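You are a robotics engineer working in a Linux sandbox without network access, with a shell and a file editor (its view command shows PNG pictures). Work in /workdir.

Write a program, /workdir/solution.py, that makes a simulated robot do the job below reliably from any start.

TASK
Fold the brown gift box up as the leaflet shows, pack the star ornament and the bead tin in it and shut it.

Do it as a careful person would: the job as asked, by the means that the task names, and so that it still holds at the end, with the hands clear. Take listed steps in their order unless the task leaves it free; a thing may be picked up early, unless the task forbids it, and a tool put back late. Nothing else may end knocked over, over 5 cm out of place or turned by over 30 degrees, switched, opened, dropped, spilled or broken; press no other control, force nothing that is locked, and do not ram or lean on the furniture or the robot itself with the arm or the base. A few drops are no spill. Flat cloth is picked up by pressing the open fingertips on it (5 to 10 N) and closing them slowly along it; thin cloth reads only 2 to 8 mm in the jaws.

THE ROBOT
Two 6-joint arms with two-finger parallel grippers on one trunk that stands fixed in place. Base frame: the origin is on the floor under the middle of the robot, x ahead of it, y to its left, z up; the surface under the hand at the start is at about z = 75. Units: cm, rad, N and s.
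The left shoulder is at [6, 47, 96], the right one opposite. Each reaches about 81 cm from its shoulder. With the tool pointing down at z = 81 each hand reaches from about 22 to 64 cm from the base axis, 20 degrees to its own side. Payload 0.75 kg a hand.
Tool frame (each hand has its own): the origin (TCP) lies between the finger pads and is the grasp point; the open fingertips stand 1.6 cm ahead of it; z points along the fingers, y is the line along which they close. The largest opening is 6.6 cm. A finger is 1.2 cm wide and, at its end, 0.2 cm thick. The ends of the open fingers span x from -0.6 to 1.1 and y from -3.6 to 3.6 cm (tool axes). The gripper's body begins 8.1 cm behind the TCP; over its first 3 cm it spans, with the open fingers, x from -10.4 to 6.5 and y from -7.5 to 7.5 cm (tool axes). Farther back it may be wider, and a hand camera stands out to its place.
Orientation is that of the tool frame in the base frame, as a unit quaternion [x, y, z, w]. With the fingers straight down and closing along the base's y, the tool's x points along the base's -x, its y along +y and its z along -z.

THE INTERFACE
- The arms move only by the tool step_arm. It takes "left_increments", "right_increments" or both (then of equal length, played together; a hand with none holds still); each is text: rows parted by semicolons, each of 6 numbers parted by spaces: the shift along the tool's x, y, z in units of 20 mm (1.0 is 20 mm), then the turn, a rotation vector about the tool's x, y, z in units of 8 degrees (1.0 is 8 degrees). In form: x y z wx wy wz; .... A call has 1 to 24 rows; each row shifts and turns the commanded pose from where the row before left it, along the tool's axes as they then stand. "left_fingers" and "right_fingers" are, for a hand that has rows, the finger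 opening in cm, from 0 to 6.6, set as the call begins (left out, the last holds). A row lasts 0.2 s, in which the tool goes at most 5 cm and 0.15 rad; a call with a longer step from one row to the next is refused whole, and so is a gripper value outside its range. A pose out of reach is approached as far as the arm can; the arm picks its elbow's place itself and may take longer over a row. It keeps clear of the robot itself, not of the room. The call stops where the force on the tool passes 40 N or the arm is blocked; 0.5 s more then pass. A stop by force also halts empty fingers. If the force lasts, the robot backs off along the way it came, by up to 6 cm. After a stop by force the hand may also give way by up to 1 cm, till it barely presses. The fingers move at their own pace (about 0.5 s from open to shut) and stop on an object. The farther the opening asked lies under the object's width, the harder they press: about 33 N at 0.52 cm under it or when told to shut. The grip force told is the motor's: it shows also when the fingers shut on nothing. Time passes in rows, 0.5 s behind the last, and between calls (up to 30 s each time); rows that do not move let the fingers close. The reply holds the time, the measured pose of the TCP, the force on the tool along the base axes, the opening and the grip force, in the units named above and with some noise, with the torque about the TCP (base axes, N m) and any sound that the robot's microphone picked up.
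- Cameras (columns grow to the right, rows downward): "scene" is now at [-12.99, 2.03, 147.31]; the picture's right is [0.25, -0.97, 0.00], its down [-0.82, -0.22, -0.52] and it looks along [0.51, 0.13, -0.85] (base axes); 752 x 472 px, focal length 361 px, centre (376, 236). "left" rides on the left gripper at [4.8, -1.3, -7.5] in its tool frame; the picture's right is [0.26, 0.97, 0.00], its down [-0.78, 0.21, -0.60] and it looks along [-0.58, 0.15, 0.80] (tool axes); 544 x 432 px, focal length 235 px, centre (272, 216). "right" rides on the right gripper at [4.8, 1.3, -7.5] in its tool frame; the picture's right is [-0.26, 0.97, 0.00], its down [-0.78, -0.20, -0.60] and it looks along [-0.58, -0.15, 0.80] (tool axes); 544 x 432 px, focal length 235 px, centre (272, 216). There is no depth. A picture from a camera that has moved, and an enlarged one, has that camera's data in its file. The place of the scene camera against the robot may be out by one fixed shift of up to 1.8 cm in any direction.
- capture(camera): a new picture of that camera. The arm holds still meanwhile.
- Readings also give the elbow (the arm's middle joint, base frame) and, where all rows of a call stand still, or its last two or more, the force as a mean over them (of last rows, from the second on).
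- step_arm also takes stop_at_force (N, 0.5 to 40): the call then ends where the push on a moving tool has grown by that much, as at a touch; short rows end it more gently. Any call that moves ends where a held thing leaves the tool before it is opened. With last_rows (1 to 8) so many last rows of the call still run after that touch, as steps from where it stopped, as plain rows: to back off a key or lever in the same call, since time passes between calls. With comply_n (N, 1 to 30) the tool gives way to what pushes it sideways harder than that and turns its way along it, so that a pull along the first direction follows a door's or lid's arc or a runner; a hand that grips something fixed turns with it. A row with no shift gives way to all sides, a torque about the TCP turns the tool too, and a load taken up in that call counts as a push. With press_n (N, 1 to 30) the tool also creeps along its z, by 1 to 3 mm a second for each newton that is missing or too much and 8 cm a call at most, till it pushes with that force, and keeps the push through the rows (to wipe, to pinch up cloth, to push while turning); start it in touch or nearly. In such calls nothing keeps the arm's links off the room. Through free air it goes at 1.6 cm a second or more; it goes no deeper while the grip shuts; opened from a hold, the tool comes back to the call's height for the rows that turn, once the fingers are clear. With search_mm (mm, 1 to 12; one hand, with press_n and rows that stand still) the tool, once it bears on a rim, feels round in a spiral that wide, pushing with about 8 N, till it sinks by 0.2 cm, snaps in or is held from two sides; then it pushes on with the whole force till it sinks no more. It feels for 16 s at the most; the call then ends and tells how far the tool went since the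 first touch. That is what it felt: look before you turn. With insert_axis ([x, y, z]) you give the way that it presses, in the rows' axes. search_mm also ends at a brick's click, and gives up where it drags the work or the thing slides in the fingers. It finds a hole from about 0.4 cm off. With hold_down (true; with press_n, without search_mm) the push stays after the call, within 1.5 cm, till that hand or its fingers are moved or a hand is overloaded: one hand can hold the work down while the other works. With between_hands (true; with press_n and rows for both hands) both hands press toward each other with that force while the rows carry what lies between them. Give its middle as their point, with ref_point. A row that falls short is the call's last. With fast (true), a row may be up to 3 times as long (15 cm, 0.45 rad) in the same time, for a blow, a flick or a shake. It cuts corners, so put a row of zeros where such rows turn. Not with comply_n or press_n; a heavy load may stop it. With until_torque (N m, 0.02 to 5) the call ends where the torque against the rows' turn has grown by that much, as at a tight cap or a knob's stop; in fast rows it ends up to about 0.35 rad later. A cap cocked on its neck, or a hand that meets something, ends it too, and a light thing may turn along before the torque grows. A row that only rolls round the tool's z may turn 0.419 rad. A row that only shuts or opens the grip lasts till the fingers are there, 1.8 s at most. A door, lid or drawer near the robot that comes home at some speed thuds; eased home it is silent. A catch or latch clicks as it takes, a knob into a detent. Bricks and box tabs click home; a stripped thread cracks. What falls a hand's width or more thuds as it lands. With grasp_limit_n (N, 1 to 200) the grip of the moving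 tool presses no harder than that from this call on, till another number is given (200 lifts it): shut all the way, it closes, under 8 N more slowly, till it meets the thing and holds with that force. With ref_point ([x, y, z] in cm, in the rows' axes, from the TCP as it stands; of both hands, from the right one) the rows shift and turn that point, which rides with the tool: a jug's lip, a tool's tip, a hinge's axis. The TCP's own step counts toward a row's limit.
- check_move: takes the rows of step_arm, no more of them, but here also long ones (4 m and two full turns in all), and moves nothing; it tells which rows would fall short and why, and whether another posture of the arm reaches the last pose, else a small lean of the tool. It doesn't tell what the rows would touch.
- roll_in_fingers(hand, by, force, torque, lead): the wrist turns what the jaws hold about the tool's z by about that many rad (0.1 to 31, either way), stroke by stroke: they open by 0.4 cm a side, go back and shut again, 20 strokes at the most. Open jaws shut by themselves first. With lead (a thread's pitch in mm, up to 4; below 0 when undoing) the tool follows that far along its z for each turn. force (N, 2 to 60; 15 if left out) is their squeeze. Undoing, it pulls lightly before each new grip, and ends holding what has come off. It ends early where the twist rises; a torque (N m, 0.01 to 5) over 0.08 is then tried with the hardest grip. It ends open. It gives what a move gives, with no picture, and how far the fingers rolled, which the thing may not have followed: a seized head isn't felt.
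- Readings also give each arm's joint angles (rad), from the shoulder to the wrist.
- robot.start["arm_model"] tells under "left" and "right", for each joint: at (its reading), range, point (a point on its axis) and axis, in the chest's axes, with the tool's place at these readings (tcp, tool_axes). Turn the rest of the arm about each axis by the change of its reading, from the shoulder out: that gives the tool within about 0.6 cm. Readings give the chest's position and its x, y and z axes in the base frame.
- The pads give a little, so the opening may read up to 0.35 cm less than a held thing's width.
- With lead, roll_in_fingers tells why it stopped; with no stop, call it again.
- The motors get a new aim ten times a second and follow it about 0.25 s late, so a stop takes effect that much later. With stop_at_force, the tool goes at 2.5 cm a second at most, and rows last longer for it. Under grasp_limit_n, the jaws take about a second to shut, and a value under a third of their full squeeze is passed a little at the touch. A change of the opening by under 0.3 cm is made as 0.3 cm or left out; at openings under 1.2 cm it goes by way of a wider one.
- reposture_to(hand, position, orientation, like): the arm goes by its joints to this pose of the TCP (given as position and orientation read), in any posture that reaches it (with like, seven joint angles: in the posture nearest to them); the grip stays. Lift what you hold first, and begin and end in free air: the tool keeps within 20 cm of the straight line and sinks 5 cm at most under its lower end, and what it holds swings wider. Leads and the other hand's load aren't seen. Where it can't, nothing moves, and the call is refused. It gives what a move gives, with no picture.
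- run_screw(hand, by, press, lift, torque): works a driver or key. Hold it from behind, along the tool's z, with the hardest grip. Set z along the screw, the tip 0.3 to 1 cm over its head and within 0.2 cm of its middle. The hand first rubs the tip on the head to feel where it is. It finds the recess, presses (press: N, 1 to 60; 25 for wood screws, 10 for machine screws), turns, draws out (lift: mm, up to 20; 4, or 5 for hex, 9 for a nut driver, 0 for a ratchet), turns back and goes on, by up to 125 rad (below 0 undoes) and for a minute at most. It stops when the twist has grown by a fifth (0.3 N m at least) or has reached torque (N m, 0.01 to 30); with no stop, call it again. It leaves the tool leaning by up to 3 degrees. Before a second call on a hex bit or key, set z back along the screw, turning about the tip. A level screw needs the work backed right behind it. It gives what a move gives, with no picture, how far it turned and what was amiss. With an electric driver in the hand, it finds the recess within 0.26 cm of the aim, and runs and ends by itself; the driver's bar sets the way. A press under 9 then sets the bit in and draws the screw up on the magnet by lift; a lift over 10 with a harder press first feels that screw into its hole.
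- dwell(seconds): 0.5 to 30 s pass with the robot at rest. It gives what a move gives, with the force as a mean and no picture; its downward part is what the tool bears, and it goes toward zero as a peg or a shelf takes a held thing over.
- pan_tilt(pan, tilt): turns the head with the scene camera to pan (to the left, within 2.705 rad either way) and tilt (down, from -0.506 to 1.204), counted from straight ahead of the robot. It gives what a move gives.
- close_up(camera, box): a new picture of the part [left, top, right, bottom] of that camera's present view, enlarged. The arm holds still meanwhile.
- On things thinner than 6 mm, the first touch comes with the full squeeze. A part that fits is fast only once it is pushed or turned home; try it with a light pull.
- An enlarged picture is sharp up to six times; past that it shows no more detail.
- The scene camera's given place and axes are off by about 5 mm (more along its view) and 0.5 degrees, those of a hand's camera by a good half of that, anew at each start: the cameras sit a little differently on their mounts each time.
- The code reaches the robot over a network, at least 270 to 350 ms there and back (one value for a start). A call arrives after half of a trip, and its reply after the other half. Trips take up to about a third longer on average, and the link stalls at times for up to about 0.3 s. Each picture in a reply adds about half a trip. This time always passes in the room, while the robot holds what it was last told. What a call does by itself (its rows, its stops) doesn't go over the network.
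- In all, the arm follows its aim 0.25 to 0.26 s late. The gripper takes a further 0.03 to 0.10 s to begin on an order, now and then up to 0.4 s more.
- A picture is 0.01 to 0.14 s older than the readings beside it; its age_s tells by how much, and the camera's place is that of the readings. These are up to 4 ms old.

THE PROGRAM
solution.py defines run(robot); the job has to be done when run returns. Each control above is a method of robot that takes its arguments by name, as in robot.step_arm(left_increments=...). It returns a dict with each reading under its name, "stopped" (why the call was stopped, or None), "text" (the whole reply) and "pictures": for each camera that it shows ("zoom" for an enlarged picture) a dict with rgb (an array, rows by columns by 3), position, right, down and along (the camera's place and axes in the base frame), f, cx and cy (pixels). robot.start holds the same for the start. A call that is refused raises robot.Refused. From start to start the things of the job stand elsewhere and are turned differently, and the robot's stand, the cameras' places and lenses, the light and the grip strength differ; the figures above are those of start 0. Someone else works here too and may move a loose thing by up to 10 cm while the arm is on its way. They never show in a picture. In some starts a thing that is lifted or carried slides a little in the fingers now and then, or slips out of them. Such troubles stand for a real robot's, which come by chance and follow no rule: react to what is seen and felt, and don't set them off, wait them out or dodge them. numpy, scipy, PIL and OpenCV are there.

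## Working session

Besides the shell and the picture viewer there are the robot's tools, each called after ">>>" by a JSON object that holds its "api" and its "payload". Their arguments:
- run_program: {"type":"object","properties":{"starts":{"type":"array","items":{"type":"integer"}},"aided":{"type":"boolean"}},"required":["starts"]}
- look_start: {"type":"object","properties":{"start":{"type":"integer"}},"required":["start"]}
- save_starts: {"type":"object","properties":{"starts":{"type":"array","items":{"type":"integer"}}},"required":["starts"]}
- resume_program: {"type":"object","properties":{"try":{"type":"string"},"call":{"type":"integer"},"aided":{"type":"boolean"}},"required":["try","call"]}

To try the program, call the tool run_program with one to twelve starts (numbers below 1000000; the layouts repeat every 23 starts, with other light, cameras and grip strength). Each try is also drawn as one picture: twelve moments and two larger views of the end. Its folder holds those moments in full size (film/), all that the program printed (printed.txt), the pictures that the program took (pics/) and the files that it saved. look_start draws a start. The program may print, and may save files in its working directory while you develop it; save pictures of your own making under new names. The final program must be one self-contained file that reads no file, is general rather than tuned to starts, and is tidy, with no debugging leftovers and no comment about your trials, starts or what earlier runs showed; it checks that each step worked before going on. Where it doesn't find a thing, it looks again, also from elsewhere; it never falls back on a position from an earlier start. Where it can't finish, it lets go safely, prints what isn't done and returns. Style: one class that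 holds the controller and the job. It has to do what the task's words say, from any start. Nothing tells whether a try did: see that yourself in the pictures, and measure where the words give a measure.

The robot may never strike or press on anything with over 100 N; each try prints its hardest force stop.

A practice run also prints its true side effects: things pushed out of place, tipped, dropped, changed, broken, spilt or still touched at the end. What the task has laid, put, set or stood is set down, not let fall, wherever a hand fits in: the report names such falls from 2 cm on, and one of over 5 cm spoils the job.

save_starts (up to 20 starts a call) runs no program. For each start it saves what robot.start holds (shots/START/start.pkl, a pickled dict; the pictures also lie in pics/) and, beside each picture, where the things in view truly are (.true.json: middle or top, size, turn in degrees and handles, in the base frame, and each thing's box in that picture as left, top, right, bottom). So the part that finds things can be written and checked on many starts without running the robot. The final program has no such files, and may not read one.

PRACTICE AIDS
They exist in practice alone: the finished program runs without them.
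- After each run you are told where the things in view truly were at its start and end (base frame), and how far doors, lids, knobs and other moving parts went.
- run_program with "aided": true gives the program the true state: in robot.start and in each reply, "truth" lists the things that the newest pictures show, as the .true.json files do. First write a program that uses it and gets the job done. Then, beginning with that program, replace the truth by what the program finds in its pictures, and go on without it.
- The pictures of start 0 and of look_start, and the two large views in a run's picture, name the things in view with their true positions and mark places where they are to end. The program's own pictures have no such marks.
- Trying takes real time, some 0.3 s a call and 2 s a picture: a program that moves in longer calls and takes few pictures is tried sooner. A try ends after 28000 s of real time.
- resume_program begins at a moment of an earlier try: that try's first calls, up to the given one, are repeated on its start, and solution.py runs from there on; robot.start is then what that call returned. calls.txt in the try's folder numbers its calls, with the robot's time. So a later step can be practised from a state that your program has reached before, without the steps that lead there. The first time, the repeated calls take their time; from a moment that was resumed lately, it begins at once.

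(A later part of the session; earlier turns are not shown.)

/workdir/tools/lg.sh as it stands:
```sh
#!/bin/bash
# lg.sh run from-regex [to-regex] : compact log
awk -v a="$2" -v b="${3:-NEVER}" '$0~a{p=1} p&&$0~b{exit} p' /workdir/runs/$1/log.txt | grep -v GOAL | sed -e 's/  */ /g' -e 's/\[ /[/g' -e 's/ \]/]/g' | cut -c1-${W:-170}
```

```bash
cd /workdir && W=220 tools/lg.sh 079_start85 "BEGIN shut" | head -120
```

```text
[665 1449s] BEGIN shut [41.3 -1.1 -14.9] cost 0.2 ['right 0 0', 'left 0 0 -60 0', 'left 0 0']
[665 1449s] bear left 0.0 0.0 -60.0 0.0
[668 1455s] fit 76 ls 0s true [41.1 -1.4 -15.] perr [0.2 0.3 0.1] | Lb=87(+3)
[670 1459s] move l op 0.00/23 r0.2 tip [0.18 7.79 6.25] miss [0.2 0.4 -0.2] F [-2 1 2]
[671 1460s] move l op 0.00/22 r0.2 tip [0.02 6.92 6.51] miss [0. -0.4 0.1] F [-5 3 0]
[672 1461s] move l op 0.00/22 r-0.0 tip [0.14 7.7 6.19] miss [0.1 0.4 -0.2] F [6 -4 0]
[673 1463s] move l op 0.00/22 r0.7 tip [0.22 7.72 5.32] miss [0.2 0.4 -0.3] F [5 -4 31]
[675 1468s] move l op 0.00/22 r0.1 tip [0.12 7.68 6.94] miss [0.1 0.3 -0.2] F [0 -1 -2]
[677 1472s] move l op 0.00/22 r-49.9 tip [0.02 7.55 6.3] miss [0. -0. -0.] F [-4 0 2]
[678 1474s] move l op 0.00/22 r-49.8 tip [-0.07 7.65 5.37] miss [-0.1 0. -0.2] F [2 -1 15]
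[681 1480s] fit 77 r 0s true [41.1 -1.3 -15.] perr [0.2 0.3 0.3] | Lb=87(+3) Lw=88(+3)
[683 1483s] move l op 0.00/22 r-49.6 tip [-0.04 7.48 5.37] miss [-0.1 0.1 -0.2] F [0 0 15] r op 5.38/0 r67.7 tip [-0.02 -20.74 9.38] miss [-0. 0. -0.1] F [1 2 -3]
[685 1491s] move l op 0.00/22 r-49.6 tip [-0.04 7.5 5.37] miss [-0.1 0.1 -0.2] F [1 -1 15] r op 5.43/2 r49.4 tip [-0.25 -6.64 4.69] miss [-0.2 -0. -0.4] F [-1 -2 2]
[686 1492s] move l op 0.00/22 r-49.6 tip [-0.03 7.51 5.36] miss [-0.1 0.1 -0.2] F [1 -2 14] r op 5.43/1 r49.2 tip [-0.23 -6.66 4.68] miss [-0.2 -0. -0.4] F [-1 -1 4]
[687 1494s] move l op 0.00/22 r-50.2 tip [0.01 11.36 8.62] miss [0. 0.1 0.1] F [5 -1 -2] r op 5.43/2 r49.2 tip [-0.25 -6.66 4.65] miss [-0.2 -0. -0.5] F [1 1 4]
[690 1497s] fit 78 ls 1s true [41.1 -1.3 -15.] perr [0.2 0.3 -0.1] | lid=67(-1)
[692 1501s] move r op 5.43/1 r48.9 tip [-0.19 -6.67 4.58] miss [-0.3 -0.1 -0.5] F [-1 0 4] l op 3.41/0 r-39.9 tip [-0.1 7.13 11.62] miss [-0.1 0.1 -0.1] F [5 -2 0]
[693 1502s] move r op 5.41/2 r48.9 tip [-0.2 -6.68 4.57] miss [-0.3 -0.1 -0.5] F [0 1 3] l op 3.41/0 r-40.1 tip [-0.03 7.03 11.64] miss [-0. -0. -0.1] F [-5 1 1]
[694 1503s] move r op 5.43/1 r48.9 tip [-0.22 -6.93 4.32] miss [-0.2 -0.3 -0.8] F [2 2 1] l op 3.41/0 r-40.0 tip [0.03 6.44 10.92] miss [0. 0.1 -0.1] F [-4 2 0]
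[695 1504s] move r op 5.38/0 r48.8 tip [-0.29 -6.98 4.28] miss [-0.3 -0.3 -0.8] F [0 -1 2] l op 3.41/0 r-40.2 tip [-0.42 5.26 10.36] miss [-0.4 -0.6 -0.1] F [-4 3 1]
[696 1505s] move r op 5.38/0 r48.7 tip [-0.31 -6.98 4.26] miss [-0.3 -0.3 -0.9] F [-1 -4 2] l op 3.46/2 r-40.0 tip [-0.11 5.08 9.97] miss [-0.1 -0.1 -0.2] F [-5 6 2]
[697 1507s] move r op 5.41/0 r48.7 tip [-0.34 -6.96 4.27] miss [-0.3 -0.3 -0.8] F [0 -3 1] l op 3.43/1 r-40.0 tip [-0.49 5.1 8.92] miss [-0.5 -0.2 -0.3] F [2 2 3]
[698 1508s] move r op 5.41/0 r48.7 tip [-0.34 -6.96 4.26] miss [-0.3 -0.3 -0.9] F [1 -3 2] l op 3.43/1 r-39.9 tip [-0.5 5.32 7.91] miss [-0.5 -0.2 -0.2] F [-1 6 5]
[699 1509s] move r op 5.41/1 r48.7 tip [-0.33 -6.98 4.25] miss [-0.3 -0.3 -0.9] F [1 -4 2] l op 3.43/1 r-39.9 tip [-0.39 5.43 7.34] miss [-0.4 -0.2 0.1] F [-3 7 9]
[700 1511s] move r op 5.41/1 r48.5 tip [-0.3 -7.05 4.19] miss [-0.3 -0.4 -0.9] F [0 -7 4] l op 3.41/0 r-40.3 tip [-0.23 5.44 7.12] miss [-0.2 -0.2 0.6] F [-5 9 12]
[701 1514s] move r op 5.38/0 r48.7 tip [-0.34 -7.06 4.17] miss [-0.3 -0.4 -0.9] F [-1 -1 1] l op 3.41/0 r-14.6 tip [-0.18 6.5 6.5] miss [-0.2 0.2 -0.5] F [-5 3 2]
[702 1518s] move r op 5.38/1 r48.6 tip [-0.31 -7.07 4.12] miss [-0.3 -0.4 -1.] F [0 -2 2] l op 3.35/0 r0.3 tip [-0.07 6.48 5.54] miss [-0.1 0.2 0.1] F [-4 4 13]
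[704 1524s] move r op 5.38/0 r67.7 tip [-0.14 -20.43 9.47] miss [-0.1 0.2 -0.1] F [1 2 -4]
[710 1537s] fit 79 slr 11s true [41. -1.8 -16.] perr [0.2 0.2 0.5] | back=49(+0) lid=53(-0) flap=24(+0) Lw=88(+3)
[710 1537s] BEGIN shut [41.2 -1.6 -15.5] cost 0.2 ['right 0 0', 'left 0 0 -60 0', 'left 0 0']
[710 1537s] bear left 0.0 0.0 -60.0 0.0
[713 1554s] fit 80 ls 0s true [41. -1.8 -16.] perr [0.2 0.2 0.4] | 
[715 1557s] move l op 0.00/25 r-0.0 tip [0.21 7.58 6.26] miss [0.2 0.2 -0.1] F [-5 4 -1]
[716 1558s] move l op 0.00/25 r-0.1 tip [-0.13 7.22 6.28] miss [-0.1 -0.1 -0.1] F [5 -3 -2]
[717 1559s] move l op 0.00/25 r-0.3 tip [-0.02 7.47 6.26] miss [-0. 0.1 -0.1] F [5 -3 -2]
[718 1562s] move l op 0.00/25 r-0.1 tip [0.02 7.55 5.18] miss [0. 0.2 -0.4] F [1 -1 28]
[720 1566s] move l op 0.00/25 r-0.2 tip [0.11 7.41 6.95] miss [0.1 0.1 -0.1] F [1 -1 -2]
[722 1571s] move l op 0.00/25 r-49.6 tip [-0.01 7.81 6.21] miss [-0. 0.2 -0.1] F [4 -1 -3]
[723 1572s] move l op 0.00/25 r-50.4 tip [-0.04 7.36 6.56] miss [-0. -0.2 0.2] F [1 0 -2]
[724 1573s] move l op 0.00/25 r-49.9 tip [0.14 7.63 6.48] miss [0.1 0. 0.1] F [1 0 -2]
[725 1575s] move l op 0.00/25 r-49.6 tip [-0.02 7.79 5.23] miss [-0. 0.2 -0.3] F [2 0 14]
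[727 1579s] fit 81 r 0s true [41. -1.8 -16.] perr [0.1 0.2 0.3] | 
[729 1581s] move l op 0.00/26 r-49.7 tip [0.06 7.82 5.23] miss [-0. 0.2 -0.3] F [1 -1 15] r op 5.38/0 r20.0 tip [0.06 -12.37 14.62] miss [0.1 0.1 0.1] F [2 4 -1]
[730 1582s] move l op 0.00/25 r-49.7 tip [0.06 7.82 5.23] miss [-0. 0.2 -0.3] F [2 -1 15] r op 5.38/0 r19.2 tip [0.15 -12.77 14.51] miss [0.2 -0.3 -0.] F [2 3 -1]
[731 1583s] move l op 0.00/24 r-49.7 tip [0.06 7.82 5.23] miss [-0. 0.2 -0.3] F [2 -1 16] r op 5.38/0 r20.0 tip [-0.03 -12.46 14.63] miss [-0. 0.1 0.1] F [1 2 -2]
[732 1588s] move l op 0.00/25 r-49.0 tip [0.88 9.5 4.98] miss [0.8 1.9 -0.6] F [1 6 16] r op 5.56/6 r53.9 tip [1.6 -6.06 8.45] miss [1.6 0.6 3.3] F [-6 -24 28]
[733 1590s] move l op 0.00/25 r-49.0 tip [0.88 9.5 4.99] miss [0.8 1.9 -0.6] F [0 5 17] r op 5.62/8 r53.7 tip [1.61 -5.96 8.47] miss [1.6 0.7 3.4] F [-4 -11 24]
[734 1591s] move l op 0.00/25 r-50.0 tip [0.18 11.44 8.49] miss [0.2 0.1 -0.1] F [5 -1 -2] r op 5.64/8 r53.7 tip [1.58 -5.89 8.43] miss [1.6 0.7 3.3] F [-1 -6 23]
[737 1595s] fit 82 ls 1s true [43. 0.2 -13.] perr [-0.3 -1.8 -0.4] | front=89(+3) back=62(+27) lid=61(-25) Rb=108(-17) Rw=88(+3) Lb=107(-18) Lw=85(+5)
[738 1600s] move r op 5.38/0 r20.0 tip [0.03 -12.34 14.55] miss [0. -0. 0.] F [-1 -3 0]
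[738 1600s] TROUBLE shut the lid a wing has caught on a side @ ['shut', 'tuck_flap']
[745 1611s] fit 83 s 4s true [43.3 0.5 -13.] perr [0.2 0.5 0.] | lid=56(+3) flap=33(+0) Rf=90(-3) Rw=88(+3) Lw=85(+5)
[745 1611s] BEGIN shut [43.5 1. -13.] cost 1.9 ['right 10 180', 'left 0 -15 -60 0', 'left 0 0']
[745 1611s] bear left 0.0 -15.0 -60.0 0.0
[748 1621s] fit 84 ls 0s true [43.3 0.5 -13.] perr [0.2 0.4 -0.1] | Rf=90(-4) Rb=87(+7) Rw=88(+3) Lw=85(+6)
[750 1625s] move l op 0.00/25 r-0.1 tip [0.09 7.61 6.4] miss [0.1 0.3 0.] F [-5 3 0]
[751 1626s] move l op 0.00/24 r-0.0 tip [-0.11 7.15 6.34] miss [-0.1 -0.2 -0.1] F [6 -4 -2]
[752 1627s] move l op 0.00/25 r-0.1 tip [-0.06 7.41 6.3] miss [-0.1 0.1 -0.1] F [7 -5 -1]
[753 1629s] move l op 0.00/24 r-0.1 tip [-0.14 7.55 5.15] miss [-0.1 0.2 -0.5] F [2 -1 30]
[755 1634s] move l op 0.00/25 r-0.0 tip [-0.01 7.41 6.97] miss [-0. 0.1 -0.1] F [2 -1 0]
[757 1639s] move l op 0.00/25 r-49.7 tip [-0.07 7.73 5.17] miss [-0.1 0.1 -0.4] F [0 0 14]
[760 1646s] fit 85 r 0s true [43.3 0.5 -13.] perr [0.3 0.3 0.] | lid=54(+3) Rf=90(-4) Rw=88(+3) Lw=85(+6)
[762 1648s] move l op 0.00/25 r-49.7 tip [-0.15 7.77 5.16] miss [-0.1 0.1 -0.4] F [1 0 15] r op 5.38/0 r14.2 tip [0.16 -11.23 14.59] miss [0.2 0.2 -0.1] F [1 1 -1]
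[763 1650s] move l op 0.00/25 r-49.7 tip [-0.15 7.77 5.16] miss [-0.1 0.1 -0.4] F [1 0 14] r op 5.38/0 r13.9 tip [-0.12 -11.47 14.67] miss [-0.1 -0.1 0.] F [3 4 -1]
[764 1651s] move r op 5.38/0 r13.8 tip [-0.17 -11.54 14.61] miss [-0.2 -0.1 -0.1] F [2 3 -1]
[764 1651s] TROUBLE shut the lid the right arm cannot reach that far @ ['shut', 'go', 'interpolate']
[771 1666s] fit 86 slr 7s true [43.3 0.5 -13.] perr [0.2 0.5 -0.] | back=51(-2) lid=55(+2) Rw=88(+3) Lw=85(+4)
[775 1681s] fit 87 ls 0s true [43.3 0.5 -13.] perr [0.2 0.4 -0.] | Rb=87(+9) Rw=88(+3) Lw=85(+5)
[777 1684s] move l op 2.50/0 r-0.1 tip [0.08 7.83 6.26] miss [0.1 0. -0.] F [2 -1 -2]
[778 1686s] move l op 2.50/0 r0.2 tip [0.16 7.84 1.95] miss [0.2 0. -0.1] F [-1 1 1]
[779 1687s] move l op 0.83/33 r0.0 tip [0.2 7.82 1.9] miss [0.2 0. -0.1] F [2 0 6]
[780 1690s] move l op 0.83/32 r0.4 tip [-2.34 5.45 1.93] miss [-0. -0.1 -0.1] F [-4 2 2]
[780 1690s] haul left [43.5 0.9 -13.] -> [43.5 -1. 7.5]
[784 1698s] fit 88 sl 0s true [43.1 -1.3 8.] perr [0.2 0.2 -0.1] | Rb=87(+10)
[784 1698s] BEGIN shut [43.3 -1.1 7.9] cost 1.2 ['right -10 0', 'left 0 0 -60 0', 'left 0 0']
[784 1698s] bear left 0.0 0.0 -60.0 0.0
[787 1704s] fit 89 ls 0s true [43.1 -1.3 8.] perr [0.2 0.2 -0.1] | Rf=90(-5) Rb=87(+11)
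[789 1708s] move l op 0.00/23 r0.1 tip [0.21 7.59 6.17] miss [0.2 0.2 -0.2] F [3 -5 -1]
[790 1709s] move l op 0.00/23 r0.0 tip [-0.14 7.09 6.65] miss [-0.1 -0.3 0.3] F [-1 0 -2]
[791 1710s] move l op 0.00/23 r0.0 tip [-0.05 7.39 6.14] miss [-0.1 0. -0.3] F [4 -6 -1]
[792 1712s] move l op 0.00/22 r0.2 tip [-0.03 7.5 5.22] miss [-0. 0.1 -0.4] F [2 -6 34]
[794 1717s] move l op 0.00/23 r0.1 tip [0.1 7.35 6.93] miss [0.1 -0. -0.2] F [1 -3 -2]
[796 1721s] move l op 0.00/23 r-49.7 tip [0.05 7.67 6.16] miss [0. 0.1 -0.2] F [-1 0 1]
[797 1722s] move l op 0.00/22 r-49.9 tip [-0.2 7.69 6.14] miss [-0.2 0.1 -0.2] F [-1 0 1]
[798 1723s] move l op 0.00/22 r-50.1 tip [0.26 7.52 6.62] miss [0.3 -0.1 0.3] F [0 0 -2]
[799 1725s] move l op 0.00/23 r-49.7 tip [0.09 7.78 5.29] miss [0.1 0.2 -0.3] F [2 -1 13]
[801 1729s] fit 90 r 0s true [43.1 -1.3 8.] perr [0.1 0.2 -0.1] | Rf=90(-5)
[803 1732s] move l op 0.00/23 r-49.8 tip [0.17 7.75 5.28] miss [0.1 0.2 -0.3] F [1 -2 15] r op 5.38/0 r16.3 tip [0.2 -11.84 14.64] miss [0.2 -0. -0.] F [-4 -3 0]
[804 1732s] move l op 0.00/23 r-49.8 tip [0.16 7.75 5.28] miss [0.1 0.2 -0.3] F [2 -1 14] r op 5.38/0 r16.3 tip [0.02 -11.9 14.64] miss [0. -0.1 -0.] F [5 2 -1]
[805 1738s] move l op 0.00/23 r-49.6 tip [0.7 8.28 5.24] miss [0.6 0.7 -0.3] F [-1 4 16] r op 5.59/7 r52.9 tip [2.32 -7.85 8.84] miss [2.3 -1.2 3.7] F [-12 -17 27]
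[806 1739s] move l op 0.00/23 r-49.6 tip [0.7 8.3 5.25] miss [0.6 0.7 -0.3] F [-1 5 15] r op 5.59/6 r52.7 tip [2.33 -7.72 8.86] miss [2.3 -1.1 3.7] F [-11 -18 30]
[807 1741s] move l op 0.00/23 r-50.3 tip [0.26 11.27 8.57] miss [0.3 -0. 0.] F [2 -2 -2] r op 5.41/1 r49.6 tip [0.5 -7.05 5.34] miss [0.5 -0.4 0.2] F [1 -1 4]
[810 1745s] fit 91 ls 1s true [43.4 2.7 8.] perr [0.7 -3.3 0.4] | back=59(+30) lid=62(-26) Rw=86(+3) Lb=96(-8)
[811 1749s] move r op 5.38/0 r16.6 tip [-0.01 -11.5 14.34] miss [-0. 0.1 -0.3] F [0 0 -2]
[811 1749s] TROUBLE shut the lid a wing has caught on a side @ ['shut', 'tuck_flap']
[818 1760s] fit 92 s 3s true [43.3 2.9 7.] perr [0.1 0.5 0.8] | lid=55(+3) flap=34(+3) Rw=86(+3)
[818 1760s] BEGIN shut [43.4 3.4 7.8] cost 3.5 ['right 0 180', 'left 0 0 -60 0', 'left 0 0']
[818 1760s] bear left 0.0 0.0 -60.0 0.0
[821 1770s] fit 93 ls 0s true [43.3 2.9 7.] perr [0.1 0.4 0.8] | Rf=90(-3) Rb=87(+11) Rw=86(+3)
[823 1773s] move l op 0.00/25 r-0.1 tip [0.07 7.61 6.12] miss [0.1 0.3 -0.3] F [0 1 0]
[824 1774s] move l op 0.00/25 r0.2 tip [-0.12 7.28 6.43] miss [-0.1 -0.1 0.] F [-3 2 1]
[825 1776s] move l op 0.00/24 r0.6 tip [-0.18 7.39 5.21] miss [-0.2 0. -0.4] F [1 -5 28]
[827 1781s] move l op 0.00/24 r0.3 tip [-0.02 7.11 7.12] miss [-0. -0.2 0.] F [1 -1 -2]
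[829 1785s] move l op 0.00/25 r-50.1 tip [0.05 7.62 6.38] miss [0.1 0. 0.] F [3 -1 -3]
[830 1787s] move l op 0.00/25 r-49.6 tip [-0.1 7.82 5.28] miss [-0.1 0.2 -0.3] F [0 -1 14]
[833 1795s] fit 94 r 0s true [43.2 2.9 7.] perr [0.3 0.4 0.6] | lid=54(+3) Rf=90(-3) Rw=86(+3)
[835 1798s] move l op 0.00/25 r-49.6 tip [-0.17 7.81 5.27] miss [-0.1 0.2 -0.3] F [0 0 13] r op 5.38/0 r14.6 tip [0.22 -11.36 14.78] miss [0.2 0.1 0.1] F [1 0 -2]
[836 1799s] move l op 0.00/25 r-49.6 tip [-0.17 7.81 5.27] miss [-0.1 0.2 -0.3] F [-1 0 13] r op 5.38/0 r13.9 tip [0.14 -11.57 14.58] miss [0.1 -0.1 -0.1] F [5 2 0]
[837 1800s] move l op 0.00/25 r-49.6 tip [-0.17 7.81 5.27] miss [-0.1 0.2 -0.3] F [-2 0 15] r op 5.38/0 r14.0 tip [0.03 -11.42 14.53] miss [0. 0. -0.1] F [3 2 -1]
[838 1802s] move r op 5.38/0 r14.1 tip [-0.08 -11.36 14.57] miss [-0.1 0.1 -0.1] F [3 2 -1]
[838 1802s] TROUBLE shut the lid the right arm cannot reach that far @ ['shut', 'go', 'interpolate']
[845 1817s] fit 95 slr 8s true [43.3 2.9 7.] perr [0.1 0.6 0.8] | front=89(+3) back=51(-4) lid=54(+3) flap=34(+3) Rw=86(+4)
[845 1817s] END real 1222
```

```bash
cd /workdir && ls runs/079_start85 | head -30; ls runs/079_start85/pics | tail -50 | tr '\n' ' '; ls runs/079_start85/film; W=220 tools/lg.sh 079_start75 "BEGIN shut" | tail -22; W=220 tools/lg.sh 079_start85 "BEGIN pack" "BEGIN shut" | grep -v move | tail -20
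```

```text
calls.txt
ck114.pkl
ck13.pkl
ck153.pkl
ck178.pkl
ck208.pkl
ck227.pkl
ck269.pkl
ck28.pkl
ck307.pkl
ck348.pkl
ck372.pkl
ck417.pkl
ck44.pkl
ck447.pkl
ck491.pkl
ck517.pkl
ck544.pkl
ck574.pkl
ck593.pkl
ck62.pkl
ck638.pkl
ck665.pkl
ck710.pkl
ck745.pkl
ck76.pkl
ck771.pkl
ck818.pkl
ck94.pkl
film
799_zoom.json 799_zoom.png 812_right.json 812_right.png 818_left.json 818_left.png 819_right.json 819_right.png 823_zoom.json 823_zoom.png 824_scene.json 824_scene.png 826_left.json 826_left.png 827_zoom.json 827_zoom.png 834_left.json 834_left.png 836_zoom.json 836_zoom.png 838_left.json 838_left.png 839_zoom.json 839_zoom.png 853_right.json 853_right.png 861_left.json 861_left.png 862_zoom.json 862_zoom.png 865_left.json 865_left.png 866_right.json 866_right.png 869_zoom.json 869_zoom.png 870_zoom.json 870_zoom.png 873_left.json 873_left.png 874_zoom.json 874_zoom.png 886_right.json 886_right.png 893_left.json 893_left.png 894_right.json 894_right.png 898_zoom.json 898_zoom.png 00_0s.png
01_66s.png
02_137s.png
03_228s.png
04_342s.png
05_527s.png
06_759s.png
07_951s.png
08_1141s.png
09_1334s.png
10_1562s.png
11_1818s.png
[623 1382s] move l op 0.00/26 r-0.1 tip [-0.09 7.36 6.33] miss [-0.1 0. -0.1] F [2 -2 -1]
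[624 1385s] move l op 0.00/26 r0.1 tip [0.02 7.29 5.35] miss [0. -0.1 -0.2] F [3 -5 30]
[626 1389s] move l op 0.00/26 r-0.1 tip [0.11 7.19 7.1] miss [0.1 -0.2 0.] F [0 -1 -1]
[628 1394s] move l op 0.00/26 r-49.6 tip [-0.03 7.63 6.32] miss [-0. 0. -0.] F [3 -2 -2]
[629 1396s] move l op 0.00/26 r-49.6 tip [-0.2 7.68 5.35] miss [-0.2 0.1 -0.2] F [-2 -1 15]
[631 1401s] fit 71 r 0s true [40.5 5.9 0.] perr [0. -0. -0.3] | 
[634 1410s] move l op 0.00/25 r-49.6 tip [-0.14 7.66 5.33] miss [-0.2 0.1 -0.2] F [-2 -1 14] r op 5.41/1 r49.6 tip [-0.45 -6.51 4.53] miss [-0.4 0.1 -0.6] F [0 -1 1]
[635 1411s] move l op 0.00/25 r-49.6 tip [-0.14 7.65 5.33] miss [-0.2 0.1 -0.2] F [-2 -1 15] r op 5.41/1 r49.4 tip [-0.44 -6.56 4.53] miss [-0.4 0.1 -0.6] F [0 2 3]
[636 1413s] move l op 0.00/26 r-50.1 tip [0.06 11.31 8.53] miss [0.1 0. -0.] F [2 -1 -3] r op 5.41/1 r49.4 tip [-0.45 -6.57 4.54] miss [-0.5 0.1 -0.6] F [0 0 3]
[639 1416s] fit 72 ls 0s true [40.5 5.9 0.] perr [0.1 -0.1 -0.1] | lid=66(-1) Rb=90(-3) Lb=90(-3)
[641 1420s] move r op 5.41/0 r49.1 tip [-0.54 -6.63 4.51] miss [-0.5 0. -0.6] F [-3 -3 4] l op 3.40/0 r-39.8 tip [0.18 6.32 11.29] miss [0.2 0. 0.1] F [-1 2 1]
[642 1421s] move r op 5.38/0 r49.1 tip [-0.53 -6.6 4.5] miss [-0.5 0. -0.6] F [-2 -3 4] l op 3.43/1 r-40.2 tip [0.16 5.69 10.79] miss [0.2 -0.1 0.1] F [-3 4 1]
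[643 1423s] move r op 5.41/0 r49.2 tip [-0.5 -6.56 4.57] miss [-0.5 0.1 -0.5] F [-4 -5 3] l op 3.43/1 r-40.2 tip [-0.03 4.79 10.43] miss [-0. -0.3 0.1] F [-3 6 2]
[644 1424s] move r op 5.41/0 r49.4 tip [-0.52 -6.54 4.58] miss [-0.5 0.1 -0.5] F [-3 -4 2] l op 3.43/1 r-40.0 tip [-0.2 5.06 9.07] miss [-0.2 -0.3 -0.2] F [0 3 2]
[645 1426s] move r op 5.41/0 r49.4 tip [-0.51 -6.54 4.58] miss [-0.5 0.1 -0.5] F [-2 -3 2] l op 3.43/1 r-40.0 tip [-0.25 5.18 8.] miss [-0.3 -0.3 -0.1] F [2 3 3]
[646 1427s] move r op 5.41/1 r49.4 tip [-0.51 -6.53 4.57] miss [-0.5 0.1 -0.5] F [-1 -4 3] l op 3.43/1 r-40.0 tip [-0.25 5.24 7.08] miss [-0.2 -0.4 -0.1] F [2 3 3]
[647 1428s] move r op 5.41/1 r49.4 tip [-0.5 -6.53 4.57] miss [-0.5 0.1 -0.5] F [-2 -5 2] l op 3.43/1 r-40.2 tip [-0.25 5.21 6.49] miss [-0.3 -0.4 -0.] F [1 4 2]
[648 1431s] move r op 5.38/0 r49.0 tip [-0.37 -6.67 4.45] miss [-0.4 -0. -0.7] F [0 1 1] l op 3.40/0 r-15.1 tip [0.02 6.35 6.58] miss [0. 0.1 -0.4] F [-2 2 1]
[649 1435s] move r op 5.38/0 r48.9 tip [-0.39 -6.77 4.36] miss [-0.4 -0.1 -0.8] F [1 1 1] l op 3.40/0 r0.1 tip [0.12 6.35 5.19] miss [0.1 0.1 -0.2] F [0 1 9]
[651 1441s] move r op 5.38/0 r63.4 tip [0.06 -20.26 9.94] miss [0.1 -0. -0.1] F [2 2 -4]
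[657 1453s] fit 73 slr 11s true [40.4 5.7 1.] perr [0.1 -0.2 0.] | front=90(-3) back=88(+2) lid=93(-5) flap=86(-24) Rb=90(-4) Lb=90(-4) Lw=89(+3)
[657 1453s] END real 1031
```

```bash
cd /workdir && cat src/c_control.py
```

```text
# ---------------------------------------------------------------------------- the program

# The estimate holds the box's place, its creases, and the errors of each camera and of the arm that bears it.
PLACE, ANGLES = slice(0, 3), slice(3, 17)
ERRORS = {'left': slice(17, 29), 'right': slice(29, 41), 'scene': slice(41, 47)}
ARM_DOUBT = (.35, .35, .3, .008, .008, .008, .012, .01, .01, .04, .03, .03)
ARM_DRIFT = (.05,) * 3 + (.001,) * 9
SCENE_DOUBT = (1.2,) * 3 + (.01,) * 3
LEAST_MATCH, LENIENCY = .25, 4.5
MOVE_COST = 2


class GiftBoxJob:
    """The controller of both arms, the eyes, the planner and the steps of the job.

    A step that goes wrong raises RuntimeError; the hands then let go, the box is looked at and the step is tried anew.
    """

    def __init__(self, robot):
        self.robot, self.reply = robot, robot.start
        self.state = np.zeros(47)
        self.spread = np.diag(np.r_[5, 5, 10, [.3] * 14, ARM_DOUBT, ARM_DOUBT, SCENE_DOUBT] ** 2)
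        self.unsure = {}
        self.arms = {hand: Record(command=self.reading(hand), aim=self.joints(hand), trend=np.zeros(6), bias=np.zeros(6),
                                  load=np.zeros(3), flip=0., gripping=False, holding=False, mount=None)
                     for hand in HANDS}
        self.engaged, self.clicks = [], 0
        self.head = self.mat = self.places = None
        self.bounds, self.clutter, self.obstacles = [], [], []
        self.things, self.set_down = {}, set()
        self.stages, self.chosen = job_stages(), None

    # ------------------------------------------------------------------------ the estimate

    def box(self):
        return lying(self.state[PLACE], MAT_HEIGHT)

    def shape(self):
        return dict(zip(NAMES[1:], self.state[ANGLES]))

    def angle(self, *names):
        return sum(self.shape()[name] for name in names)

    def doubt(self, index, deviation):
        index = np.arange(len(self.state))[index]
        self.spread[index, index] += np.square(deviation)

    def expect(self, angles):
        """Note where creases should come to rest; the next look checks them over their whole range."""
        for name, angle in angles.items():
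            self.unsure.setdefault(name, self.angle(name))
            self.state[ANGLES][NAMES.index(name) - 1] = angle

    # ------------------------------------------------------------------------ the arms

    def reading(self, hand):
        pose = shift(*self.reply[f'{hand}_position'])
        pose[:3, :3] = Rotation.from_quat(self.reply[f'{hand}_orientation']).as_matrix()
        return pose

    def joints(self, hand):
        return backward(hand, self.reading(hand))[0]

    def opening(self, hand):
        return self.reply[f'{hand}_opening']

    def tool(self, hand, joints):
        """Where the tool truly is at these joint readings."""
        error = self.state[ERRORS[hand]]
        return shift(*error[:3]) @ forward(hand, joints + error[6:])[-1]

    def solve(self, hand, tool):
        error = self.state[ERRORS[hand]]
        joints, slack = backward(hand, shift(*-error[:3]) @ tool)
        return joints - error[6:], slack

    def attainable(self, hand, tool):
        joints, slack = self.solve(hand, tool)
        return slack > .25 and joint_margin(joints) > .01

    def tool_for(self, hand, tip):
        return self.box() @ tip @ rz(self.arms[hand].flip) @ TIP_TO_TOOL

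    def tip(self, hand, measured=False):
        """The tip frame that a hand aims at, or has got to."""
        tool = self.tool(hand, self.joints(hand) if measured else self.arms[hand].aim)
        return inverse(self.box()) @ tool @ inverse(rz(self.arms[hand].flip) @ TIP_TO_TOOL)

    def interpolate(self, hand, steps, pace, swing):
        """Joint angles and forces, row by row, for steps that are tip frames or pairs of one and a force."""
        arm = self.arms[hand]
        rows, pose, load = [(arm.aim, arm.load)], self.tool(hand, arm.aim), arm.load
        for step in steps:
            tip, force = step if isinstance(step, tuple) else (step, np.zeros(3))
            goal, force = self.tool_for(hand, tip), self.box()[:3, :3] @ force
            count = max(np.linalg.norm(goal[:3, 3] - pose[:3, 3]) / pace, np.linalg.norm(force - load) / 6,
                        np.degrees(np.linalg.norm(rotation_between(pose, goal))) / swing, 1)
            for part in np.linspace(0, 1, int(np.ceil(count - .05)) + 1)[1:]:
                between = blend(pose, goal, part)
                joints = self.solve(hand, between)[0]
                if not self.attainable(hand, between) or np.abs(joints - rows[-1][0]).max() > 1:
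                    raise RuntimeError(f'the {hand} arm cannot reach that far')
                rows.append((joints, load + part * (force - load)))
            pose, load = goal, force
        return rows[1:]

    def compensate(self, hand, joints, force):
        """The pose to command so that the soft, sticking joints reach their aim and bear the force."""
        arm = self.arms[hand]
        change = joints - arm.aim
        arm.aim, arm.load, arm.trend = joints, force, np.clip(arm.trend + change / .002, -1, 1)
        points, axes = joint_axes(hand, joints)
        place = forward(hand, joints)[-1][:3, 3]
        give = np.cross(axes, place - points) @ force / JOINT_STIFFNESS
        friction = np.array([4, .25 * np.hypot(*(place - SHOULDER[hand])[:2]), 7.5, 3, 2, 6]) * 1e-3
        held = np.clip(np.abs(give) / friction, 0, 1) * (np.abs(change) < .002)
        return forward(hand, joints - arm.bias + give + friction * arm.trend * (1 - held))[-1]

    def call(self, control, **arguments):
        try:
            reply = getattr(self.robot, control)(**arguments)
        except self.robot.Refused as refusal:
            raise RuntimeError(f'{control} was refused: {refusal}') from None
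        self.reply = {**self.reply, **reply}
        self.clicks += reply['text'].count('click')
        return reply

    def pause(self, seconds):
        self.call('dwell', seconds=seconds)

    def forget_command(self, hand):
        arm = self.arms[hand]
        arm.command, arm.aim, arm.trend, arm.load = self.reading(hand), self.joints(hand), np.zeros(6), np.zeros(3)

    def send(self, commands, jaws, **options):
        """Play the commanded poses of one or both hands together; card that is only pushed may slide off the fingers."""
        last, rows = {hand: self.arms[hand].command for hand in commands}, []
        for index in range(max(map(len, commands.values()))):
            goals = {hand: poses[min(index, len(poses) - 1)] for hand, poses in commands.items()}
            count = 1 + int(max(max(np.linalg.norm((goals[hand] - last[hand])[:3, 3]) / 4.9,
                                    np.linalg.norm(rotation_between(last[hand], goals[hand])) / .147) for hand in goals))
            rows += [{hand: blend(last[hand], goals[hand], (k + 1) / count) for hand in goals} for k in range(count)]
            last = goals
        options.update({f'{hand}_fingers': float(np.clip(width, 0, WIDE)) for hand, width in jaws.items() if width is not None})
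        for first in range(0, len(rows), 24):
            for hand in commands:
                poses = [row[hand] for row in rows[first:first + 24]]
                options[f'{hand}_increments'] = increments([self.arms[hand].command] + poses)
                self.arms[hand].command = poses[-1]
            reply = self.call('step_arm', **options)
            slip = re.search(r'row (\d+) \((\w+) hand\): the held thing left', reply['stopped'] or '')
            if slip and not self.arms[slip[2]].holding:
                rest = {hand: [self.arms[hand].command] for hand in HANDS}
                rest.update({hand: [row[hand] for row in rows[first + int(slip[1]) - 1:]] for hand in commands})
                for hand in HANDS:
                    self.arms[hand].command = self.reading(hand)
                return self.send(rest, jaws)
            halted = [hand for hand in HANDS if reply['stopped'] or f'{hand} hand out of reach' in reply['text']]
            for hand in halted:
                self.forget_command(hand)
            if halted:
                raise RuntimeError(reply['stopped'] or 'a move fell short')

    def play(self, rows, jaws, free=False, **options):
        before = {hand: self.arms[hand].aim for hand in rows}
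        self.send({hand: [self.compensate(hand, *row) for row in rows[hand]] for hand in rows}, jaws, **options)
        for hand in rows if free else ():
            arm = self.arms[hand]
            miss = np.clip(self.joints(hand) - arm.aim, -.02, .02) * (np.abs(arm.aim - before[hand]) > .01)
            arm.bias = np.clip(arm.bias + .4 * miss, -.04, .04)

    def go(self, hand, *steps, jaws=None, pace=3., swing=6.5, wait=0, **options):
        """Move one hand; `free` tells that it ends in free air, where its steady miss can be learnt."""
        rows = self.interpolate(hand, steps, pace, swing)
        self.play({hand: rows + rows[-1:] * wait}, {hand: jaws}, **options)

    def go_together(self, paths, pace=3., swing=6.5):
        self.play({hand: self.interpolate(hand, steps, pace, swing) for hand, steps in paths.items()}, {})

    def settle(self, hand, *steps, jaws=None):
        """Move through free air and take out what miss is left."""
        arm = self.arms[hand]
        self.go(hand, *steps, jaws=jaws, free=True)
        self.engaged += [hand] * (hand not in self.engaged)
        for _ in range(3):
            if np.linalg.norm((self.tip(hand, True) - self.tip(hand))[:3, 3]) < .15:
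                break
            miss, bias = self.joints(hand) - arm.aim, arm.bias
            arm.trend = np.where(np.abs(miss) > .002, -np.sign(miss), arm.trend)
            arm.bias = bias + .8 * miss
            self.go(hand, steps[-1])
            arm.bias = bias + .3 * miss

    def grip(self, hand, jaws, rows=3, force=200):
        self.send({hand: [self.arms[hand].command] * rows}, {hand: jaws}, grasp_limit_n=force)

    def seize(self, hand, least=.1, most=.6, force=200):
        """Shut the jaws and make sure that what they hold is as thick as it should be."""
        self.arms[hand].gripping = True
        self.grip(hand, 0, 3 if force > 30 else 8, force)
        if not least < self.opening(hand) < most:
            raise RuntimeError(f'the {hand} jaws hold {self.opening(hand):.1f} cm')
        self.arms[hand].holding = True

    def elbow_room(self, hand, tools, opening):
        """How much nearer to the other arm a hand in these poses might come."""
        other = HANDS[1 - HANDS.index(hand)]
        centres, radii = arm_balls(hand, tools, opening)
        others, other_radii = arm_balls(other, self.tool(other, self.arms[other].aim), self.opening(other))
        gaps = cdist(centres.reshape(-1, 3), others).reshape(centres.shape[:-1] + (-1,)) - other_radii - radii[:, None]
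        return gaps.min((-1, -2)) - ARM_GUARD

    def withdraw(self, hand, distance=4.5):
        """Let go and back out along the fingers, as far as there is room."""
        arm = self.arms[hand]
        if hand not in self.engaged:
            return
        tip, jaws = self.tip(hand), max(2.5, self.opening(hand) + 1.6) if arm.gripping else None
        exits = [pose for pose in [back_off(tip, distance * part) for part in (1, .75, .5)] + [above(tip, 2)]
                 if self.attainable(hand, self.tool_for(hand, pose))]
        arm.gripping = arm.holding = False
        self.engaged.remove(hand)
        if exits:
            tools = self.tool_for(hand, np.array(exits))
            room = np.minimum(self.elbow_room(hand, tools, jaws or 0), clearance(*arm_balls(hand, tools, jaws or 0), self.bounds))
            self.go(hand, *[tip] * (2 if jaws else 1), exits[np.minimum(room, .5).argmax()], jaws=jaws, free=True)
        else:
            self.grip(hand, jaws)

    def travel(self, hand, goal, jaws=None):
        """Take the tool to a pose by the shortest of some joint-space routes that keeps clear of everything."""
        self.withdraw(hand)
        if not self.attainable(hand, goal):
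            raise RuntimeError(f'the {hand} arm cannot reach that far')
        arm = self.arms[hand]

        def escapes(pose):
            home = unit(SHOULDER[hand][:2] - pose[:2, 3])
            poses = [shift(*home * back, up) @ pose for up, back in ((0, 0), (3, 0), (3, 4), (7, 2), (8, 9), (14, 6), (20, 14))]
            return [self.solve(hand, pose)[0] for pose in poses if self.attainable(hand, pose)]

        end = self.solve(hand, goal)[0]
        starts, ends = escapes(self.tool(hand, arm.aim)) or [arm.aim], escapes(goal)
        routes = np.array([(arm.aim, a, middle, b, end) for a in starts for b in ends
                           for middle in ((a + b) / 2, self.solve(hand, PARKED[hand])[0])])
        samples = np.concatenate([np.linspace(routes[:, k], routes[:, k + 1], count, axis=1)[:, 1:]
                                  for k, count in enumerate((4, 9, 9, 4))], 1)
        tools, opening = self.tool(hand, samples), max(self.opening(hand), jaws or 0)
        between = self.elbow_room(hand, tools, opening)
        solids = [TABLE] + self.obstacles + panel_blocks(self.shape(), self.box())
        solids += panel_blocks({**self.shape(), **self.unsure}, self.box(), np.array(NAMES)[~carried_by(self.unsure)])
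        gap = np.minimum(between, clearance(*arm_balls(hand, tools, opening), solids))
        length = np.linalg.norm(np.diff(routes, axis=1), axis=-1).sum(-1)
        for best in np.argsort(length + .1 * (np.maximum(0, 3 - gap) ** 2).sum(-1) + 5 * np.maximum(0, 1 - gap.min(-1)))[:12]:
            if between[best].min() > 2 or self.allowed(hand, samples[best, 2:]):
                break
        else:
            raise RuntimeError(f'the {hand} arm has the other in its way')
        rows = [joints for a, b in zip(routes[best], routes[best, 1:])
                for joints in np.linspace(a, b, int(np.ceil(np.linalg.norm((b - a) * (1.5, 1.5, 1.2, 1, 1, 1)) / .125 - .01)) + 1)[1:]]
        self.play({hand: [(joints, np.zeros(3)) for joints in rows or [end]]}, {hand: jaws}, free=True)

    def allowed(self, hand, path):
        """Whether the robot's own guard lets a hand pass through these joint angles."""
        arm = self.arms[hand]
        rows = increments([arm.command, *forward(hand, path - arm.bias)[-1]])
        try:
            return 'other arm' not in self.robot.check_move(**{f'{hand}_increments': rows})['text']
        except self.robot.Refused:
            return False

    def parked(self, hand):
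        return np.linalg.norm((self.tool(hand, self.arms[hand].aim) - PARKED[hand])[:3, 3]) < 4

    def park(self, hand):
        if not self.parked(hand):
            self.travel(hand, PARKED[hand])
```

```bash
cd /workdir && cat devrun.py | head -170; W=220 tools/lg.sh 079_start85 "BEGIN flap" "BEGIN shut" | grep -v " move " | head -40
```

```text
"""Development wrapper: logs, checkpoints, and (aided) repairs the estimate from the truth."""
import sys,os,pickle,time,copy,traceback; sys.path.insert(0,'/workdir')
from final import *
np.set_printoptions(precision=1,suppress=True,linewidth=220)
TN={'front':'front wall','top':'wall top','inner':'inner wall','back':'back wall','flap':'lid flap','right wing':'right lid wing','left wing':'left lid wing'}
SHORT=dict(zip(NAMES,'base front top inner back lid flap Rs Rf Rb Rw Ls Lf Lb Lw'.split()))
def parse(truths):
    T={}
    for t in truths:
        for k in t or (): T[k['name']]=k
    ang={n:T['brown gift box '+TN.get(n,n)]['now'] for n in NAMES[1:] if 'brown gift box '+TN.get(n,n) in T}
    b=T.get('brown gift box'); place=None
    if b: place=np.array([*b['centre'][:2],b['yaw']%360-180])
    return Record(angles=ang,place=place,tilt=b and b.get('tilt'),things={n:T[n] for n in THINGS if n in T},raw=T)
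class Dev(GiftBoxJob):
    REPAIR=True; STOP=None; DETAIL=(); LOUD=False
    def __init__(s,robot):
        super().__init__(robot); s.calls=0; s.nfit=0; s.t0=time.time(); s.known={}; s.step=''; s.last_truth=robot.start.get('truth')
    def say(s,*a,quiet=False):
        for f in [open('log.txt','a')]+[sys.stdout]*(not quiet and s.LOUD): print('[%d %.0fs]'%(s.calls,s.reply['time_s']),*a,flush=True,file=f)
    def hands(s): return ' '.join('%s op %.2f/%.0f r%.1f tip %s miss %s F %s'%(h[0],s.opening(h),s.reply[h+'_grasp_force'],np.degrees(np.arcsin(s.tip(h,True)[2,1])),np.array2string(s.tip(h,True)[:3,3],precision=2),(s.tip(h,True)-s.tip(h))[:3,3],np.round(s.box()[:3,:3].T@s.reply[h+'_ft_force']).astype(int)) for h in s.engaged)
    def attempt(s,aim,action,*a):
        def f():
            try: action(*a)
            except RuntimeError as e: s.say('TROUBLE',aim,e,'@',[l.name for l in traceback.extract_tb(e.__traceback__)][2:],quiet=True); raise
        return super().attempt(aim,f)
    def call(s,control,**a):
        s.calls+=1; r=super().call(control,**a)
        if r.get('pictures'): s.last_pic=next(iter(r['pictures'].values())); s.last_truth=r.get('truth')
        extra=[l for l in r['text'].split('\n') if l and not l.startswith(('time_s','left_','right_','chest','head pan','left joints','right joints','stops so far'))]
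        if extra and control in('step_arm','dwell'): s.say('TEXT',' | '.join(extra)[:110])
        return r
    def snap(s,camera,around=None):
        v=super().snap(camera,around); v.raw=s.last_pic; v.truth=s.last_truth; return v
    def allowed(s,*a):
        s.calls+=1; ok=super().allowed(*a)
        if not ok: s.say('route refused')
        return ok
    def pause(s,seconds):
        super().pause(seconds); s.peek('held')
    def peek(s,tag,force=False):
        if not(force or any(d in s.step for d in s.DETAIL)): return
        h=s.engaged[-1] if s.engaged else 'left'; v=s.snap(h); T=parse([v.truth]); s.npeek=getattr(s,'npeek',0)+1
        cv2.imwrite('p%03d.png'%s.npeek,v.raw['rgb'][...,::-1])
        s.say('peek',s.npeek,tag,T.place,T.tilt,' '.join('%s=%.0f'%(SHORT[n],a) for n,a in T.angles.items() if abs(a-s.known.get(n,0))>1.5),'|',s.hands(),quiet=True)
        s.known.update({n:a for n,a in T.angles.items() if abs(a-s.known.get(n,0))>1.5})
    def send(s,*a,**o):
        super().send(*a,**o)
        if s.engaged and not s.free:
            if any(d+'!' in s.DETAIL for d in s.step.split()): s.peek('go',True)
            else: s.say('  move',s.hands(),quiet=True)
    free=False
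    def play(s,rows,jaws,free=False,**o):
        s.free=free
        try: super().play(rows,jaws,free,**o)
        finally: s.free=False
    def settle(s,*a,**k):
        d,s.DETAIL=s.DETAIL,()
        try: super().settle(*a,**k)
        finally: s.DETAIL=d
    def refit(s,views,searching=False):
        released=searching
        s.nfit+=1; T=parse([v.truth for v in sorted(views,key=lambda v:v.camera)])
        rec=dict(state=s.state.copy(),spread=s.spread.copy(),unsure=dict(s.unsure),mat=s.mat,clutter=s.clutter,mount={h:s.arms[h].mount for h in HANDS},engaged=list(s.engaged),
                 views=[dict(camera=v.camera,joints=getattr(v,'joints',None),truth=v.truth,pic={k:(cv2.imencode('.png',x)[1] if k=='rgb' else x) for k,x in v.raw.items()}) for v in views],step=s.step,known=dict(s.known),released=released)
        t=time.time(); super().refit(views,released); t=time.time()-t; note=''
        if T.place is not None or T.angles:
            s.known.update(T.angles); err={n:s.angle(n)-x for n,x in T.angles.items()}; perr=s.state[PLACE]-T.place if T.place is not None else np.zeros(3)
            bad={n:e for n,e in err.items() if abs(e)>2.5 and n!='top' and not(n=='inner' and abs(e+err.get('top',0))<3)}
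            note='true %s perr %s %s | '%(T.place,perr,'TILT%s'%T.tilt if T.tilt else '')+' '.join('%s=%.0f(%+.0f)'%(SHORT[n],T.angles[n],err[n]) for n in T.angles if n in rec['unsure'] or n in bad)
            if s.REPAIR and released and (max(map(abs,bad.values()),default=0)>5 or np.abs(perr/(.7,.7,2)).max()>1):
                note+=' REPAIRED'; s.state,s.spread=rec['state'].copy(),rec['spread'].copy()
                if T.place is not None: s.state[PLACE]=T.place
                s.state[ANGLES]=[s.known.get(n,s.angle(n)) for n in NAMES[1:]]
                s.spread[:17]=0; s.spread[:,:17]=0; s.doubt(slice(0,17),[.05]*3+[.3]*14)
                s.spread=inverse(s.fit(views,np.ones(len(NAMES),bool),(.8,.5,.35,.25,.18,.14)))
        else: note='est %s '%s.state[PLACE]+' '.join('%s=%.0f'%(SHORT[n],s.angle(n)) for n in NAMES if n in rec['unsure'])
        rec['after']=s.state.copy(); pickle.dump(rec,open('fit%03d.pkl'%s.nfit,'wb'))
        s.say('fit',s.nfit,''.join(v.camera[0] for v in views),'%.0fs'%t,note)
    def begin(s,key,extra=0.):
        ways=super().begin(key,extra); s.step=' '.join(key)
        s.say('BEGIN',s.step,s.state[PLACE],'cost %.1f'%s.choose(key,extra)[1],[' '.join('%s'%v if k=='hand' else '%g'%v for k,v in vars(w).items() if k!='index') for w in ways]); return ways
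    def bear_on(s,way,*a):
        s.say('bear',' '.join('%s'%v for k,v in vars(way).items() if k!='index')); super().bear_on(way,*a)
    def pick_up(s,name,way):
        s.say('pick',' '.join('%s'%v for k,v in vars(way).items() if k!='index')); return super().pick_up(name,way)
    def haul(s,hand,*a):
        p=s.state[PLACE].copy(); super().haul(hand,*a); s.say('haul',hand,p,'->',s.state[PLACE])
    def find_thing(s,name,view,*a):
        f=super().find_thing(name,view,*a); T=parse([view.truth]).things.get(name); s.nthing=getattr(s,'nthing',0)+1
        cv2.imwrite('t%02d.png'%s.nthing,view.raw['rgb'][...,::-1])
        s.say('thing',s.nthing,name,view.camera,f and (f.place,f.height,round(float(f.score),2)),T and (T['centre'],T['yaw'],T['tilt'])); return f
    def checkpoint(s):
        st={k:v for k,v in s.__dict__.items() if k not in('robot','stages','reply','last_pic','head','places')}
        st['head']=Record(camera='scene',pose=s.head.pose,focus=s.head.focus,centre=s.head.centre,size=s.head.size)
        st['reply']={k:v for k,v in s.reply.items() if k!='pictures'}; st['goal']=s.goal_index
        pickle.dump(st,open('ck%d.pkl'%s.calls,'wb'))
    def insist(s,goal,lack,step,tries):
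        s.goal_index=[g[0] for g in s.goals()].index(goal)
        if s.goal_index<getattr(s,'first_goal',0): return True
        if s.STOP and s.STOP in goal: return False
        def logged():
            s.checkpoint(); s.say('GOAL',goal,'lack %.0f'%lack(),'real %.0f'%(time.time()-s.t0)); step()
        return super().insist(goal,lack,logged,min(tries,getattr(s,'TRIES',99)))
    def look_round(s):
        if not getattr(s,'resume',None): return super().look_round()
        st=pickle.load(open(s.resume,'rb')); s.first_goal=st.pop('goal'); st.pop('t0'); [st.pop(k,None) for k in list(st) if k.isupper() or k in('resume','first_goal')]; s.__dict__.update(st); s.unsure={}
        for a in s.arms.values(): a.__dict__.setdefault('holding',False)
        s.plan()
def launch(robot,**o):
    d=Dev(robot); d.__dict__.update(o)
    try: d.run()
    except Exception: traceback.print_exc(file=sys.stdout)
    d.LOUD=True; d.say('END real %.0f'%(time.time()-d.t0))
[544 1231s] BEGIN flap [41.6 -3.6 0.1] cost 2.8 ['right -4 24 180', 'left -4 -20 180']
[548 1243s] fit 65 ls 0s true [41.3 -4. 0.] perr [0.3 0.3 0.1] | Lf=90(-3)
[555 1255s] fit 66 r 0s true [41.5 -4.3 0.] perr [0.2 0.5 0.5] | 
[574 1296s] fit 67 slr 8s true [41.9 -4.3 0.] perr [0.3 0.3 0.5] | back=38(-1) lid=16(+1) flap=64(+1)
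[576 1296s] thing 1 star ornament scene (array([45.1, 15.1, -33.]), np.float64(75.6), 0.8) ([44.9, 14.8, 76.4], -86.0, 0)
[576 1296s] BEGIN seat star ornament [42.2 -4. 0.5] cost 1.9 ['left 0 20 180 0']
[576 1296s] pick left 288.0 20.0 180.0 0.0
[579 1312s] fit 68 ls 0s true [41.9 -4.3 0.] perr [0.3 0.3 0.5] | 
[580 1312s] thing 2 star ornament left (array([45.2, 15.1, -34.]), np.float64(75.6), 1.0) ([44.9, 14.8, 76.4], -86.0, 0)
[585 1318s] thing 3 star ornament left (array([45.3, 15.3, -28.]), np.float64(75.6), 0.78) ([44.9, 14.8, 76.4], -86.0, 0)
[589 1326s] TEXT stopped in row 2 (left hand): the held thing left the tool; the commanded pose is now the measured one
[589 1326s] TROUBLE pack the star ornament stopped in row 2 (left hand): the held thing left the tool; the commanded pose is now the measured one @ ['pack', 'pick_up', 'pick_up', 'go', 'play', 'play', 'send', 'send']
[593 1334s] fit 69 sl 0s true [41.9 -4.3 0.] perr [0.3 0.3 0.5] | 
[595 1334s] thing 4 star ornament scene (array([45.1, 15. , -31.]), np.float64(75.6), 0.79) ([44.8, 14.8, 76.4], -83.0, 0)
[599 1342s] fit 70 ls 0s true [41.9 -4.3 0.] perr [0.3 0.3 0.5] | 
[606 1354s] haul left [42.2 -4. 0.5] -> [41.5 -1. -15.]
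[610 1361s] fit 71 sl 0s true [41.1 -1.4 -15.] perr [0.3 0.2 0.1] | Lb=87(+3)
[610 1361s] BEGIN seat star ornament [41.4 -1.2 -14.9] cost 0.8 ['left 0 0 0 180']
[610 1361s] pick left 72.0 0.0 0.0 180.0
[613 1368s] fit 72 ls 0s true [41.1 -1.4 -15.] perr [0.3 0.3 0.1] | Lb=87(+3)
[614 1368s] thing 5 star ornament left (array([45.3, 15.4, -28.]), np.float64(75.6), 0.99) ([44.8, 14.8, 76.4], -83.0, 0)
[617 1372s] thing 6 star ornament left (array([45.2, 15.4, -29.]), np.float64(75.6), 0.95) ([44.8, 14.8, 76.4], -83.0, 0)
[634 1399s] thing 7 star ornament left (array([38.2, -0.5, -14.9]), 75.3, 1.0) ([37.8, -0.7, 76.1], -141.0, 0)
[638 1408s] fit 73 sl 0s true [41.1 -1.4 -15.] perr [0.2 0.3 0.2] | Lb=87(+3)
[640 1408s] thing 8 bead tin scene (array([54.2, 14.2, 0.]), np.float64(75.6), 0.83) ([54.2, 13.9, 76.4], -96.0, 0)
[640 1408s] BEGIN seat bead tin [41.3 -1.1 -14.8] cost 1.3 ['left 0 -20 330 0']
[640 1408s] pick left 140.0 20.0 150.0 180.0
[643 1414s] fit 74 ls 0s true [41.1 -1.4 -15.] perr [0.2 0.3 0.2] | Lb=87(+3)
[644 1414s] thing 9 bead tin left (array([54. , 14.4, 0.]), np.float64(75.6), 0.91) ([54.2, 13.9, 76.4], -96.0, 0)
[648 1419s] thing 10 bead tin left (array([54.2, 14.4, 0.]), np.float64(75.6), 0.92) ([54.2, 13.9, 76.4], -96.0, 0)
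[662 1443s] thing 11 bead tin left (array([44.6, -2.3, -14.8]), 75.3, 0.97) ([44.5, -2.7, 76.1], -101.0, 0)
[665 1449s] fit 75 sl 0s true [41.1 -1.4 -15.] perr [0.2 0.3 0.1] | Lb=87(+3)
```

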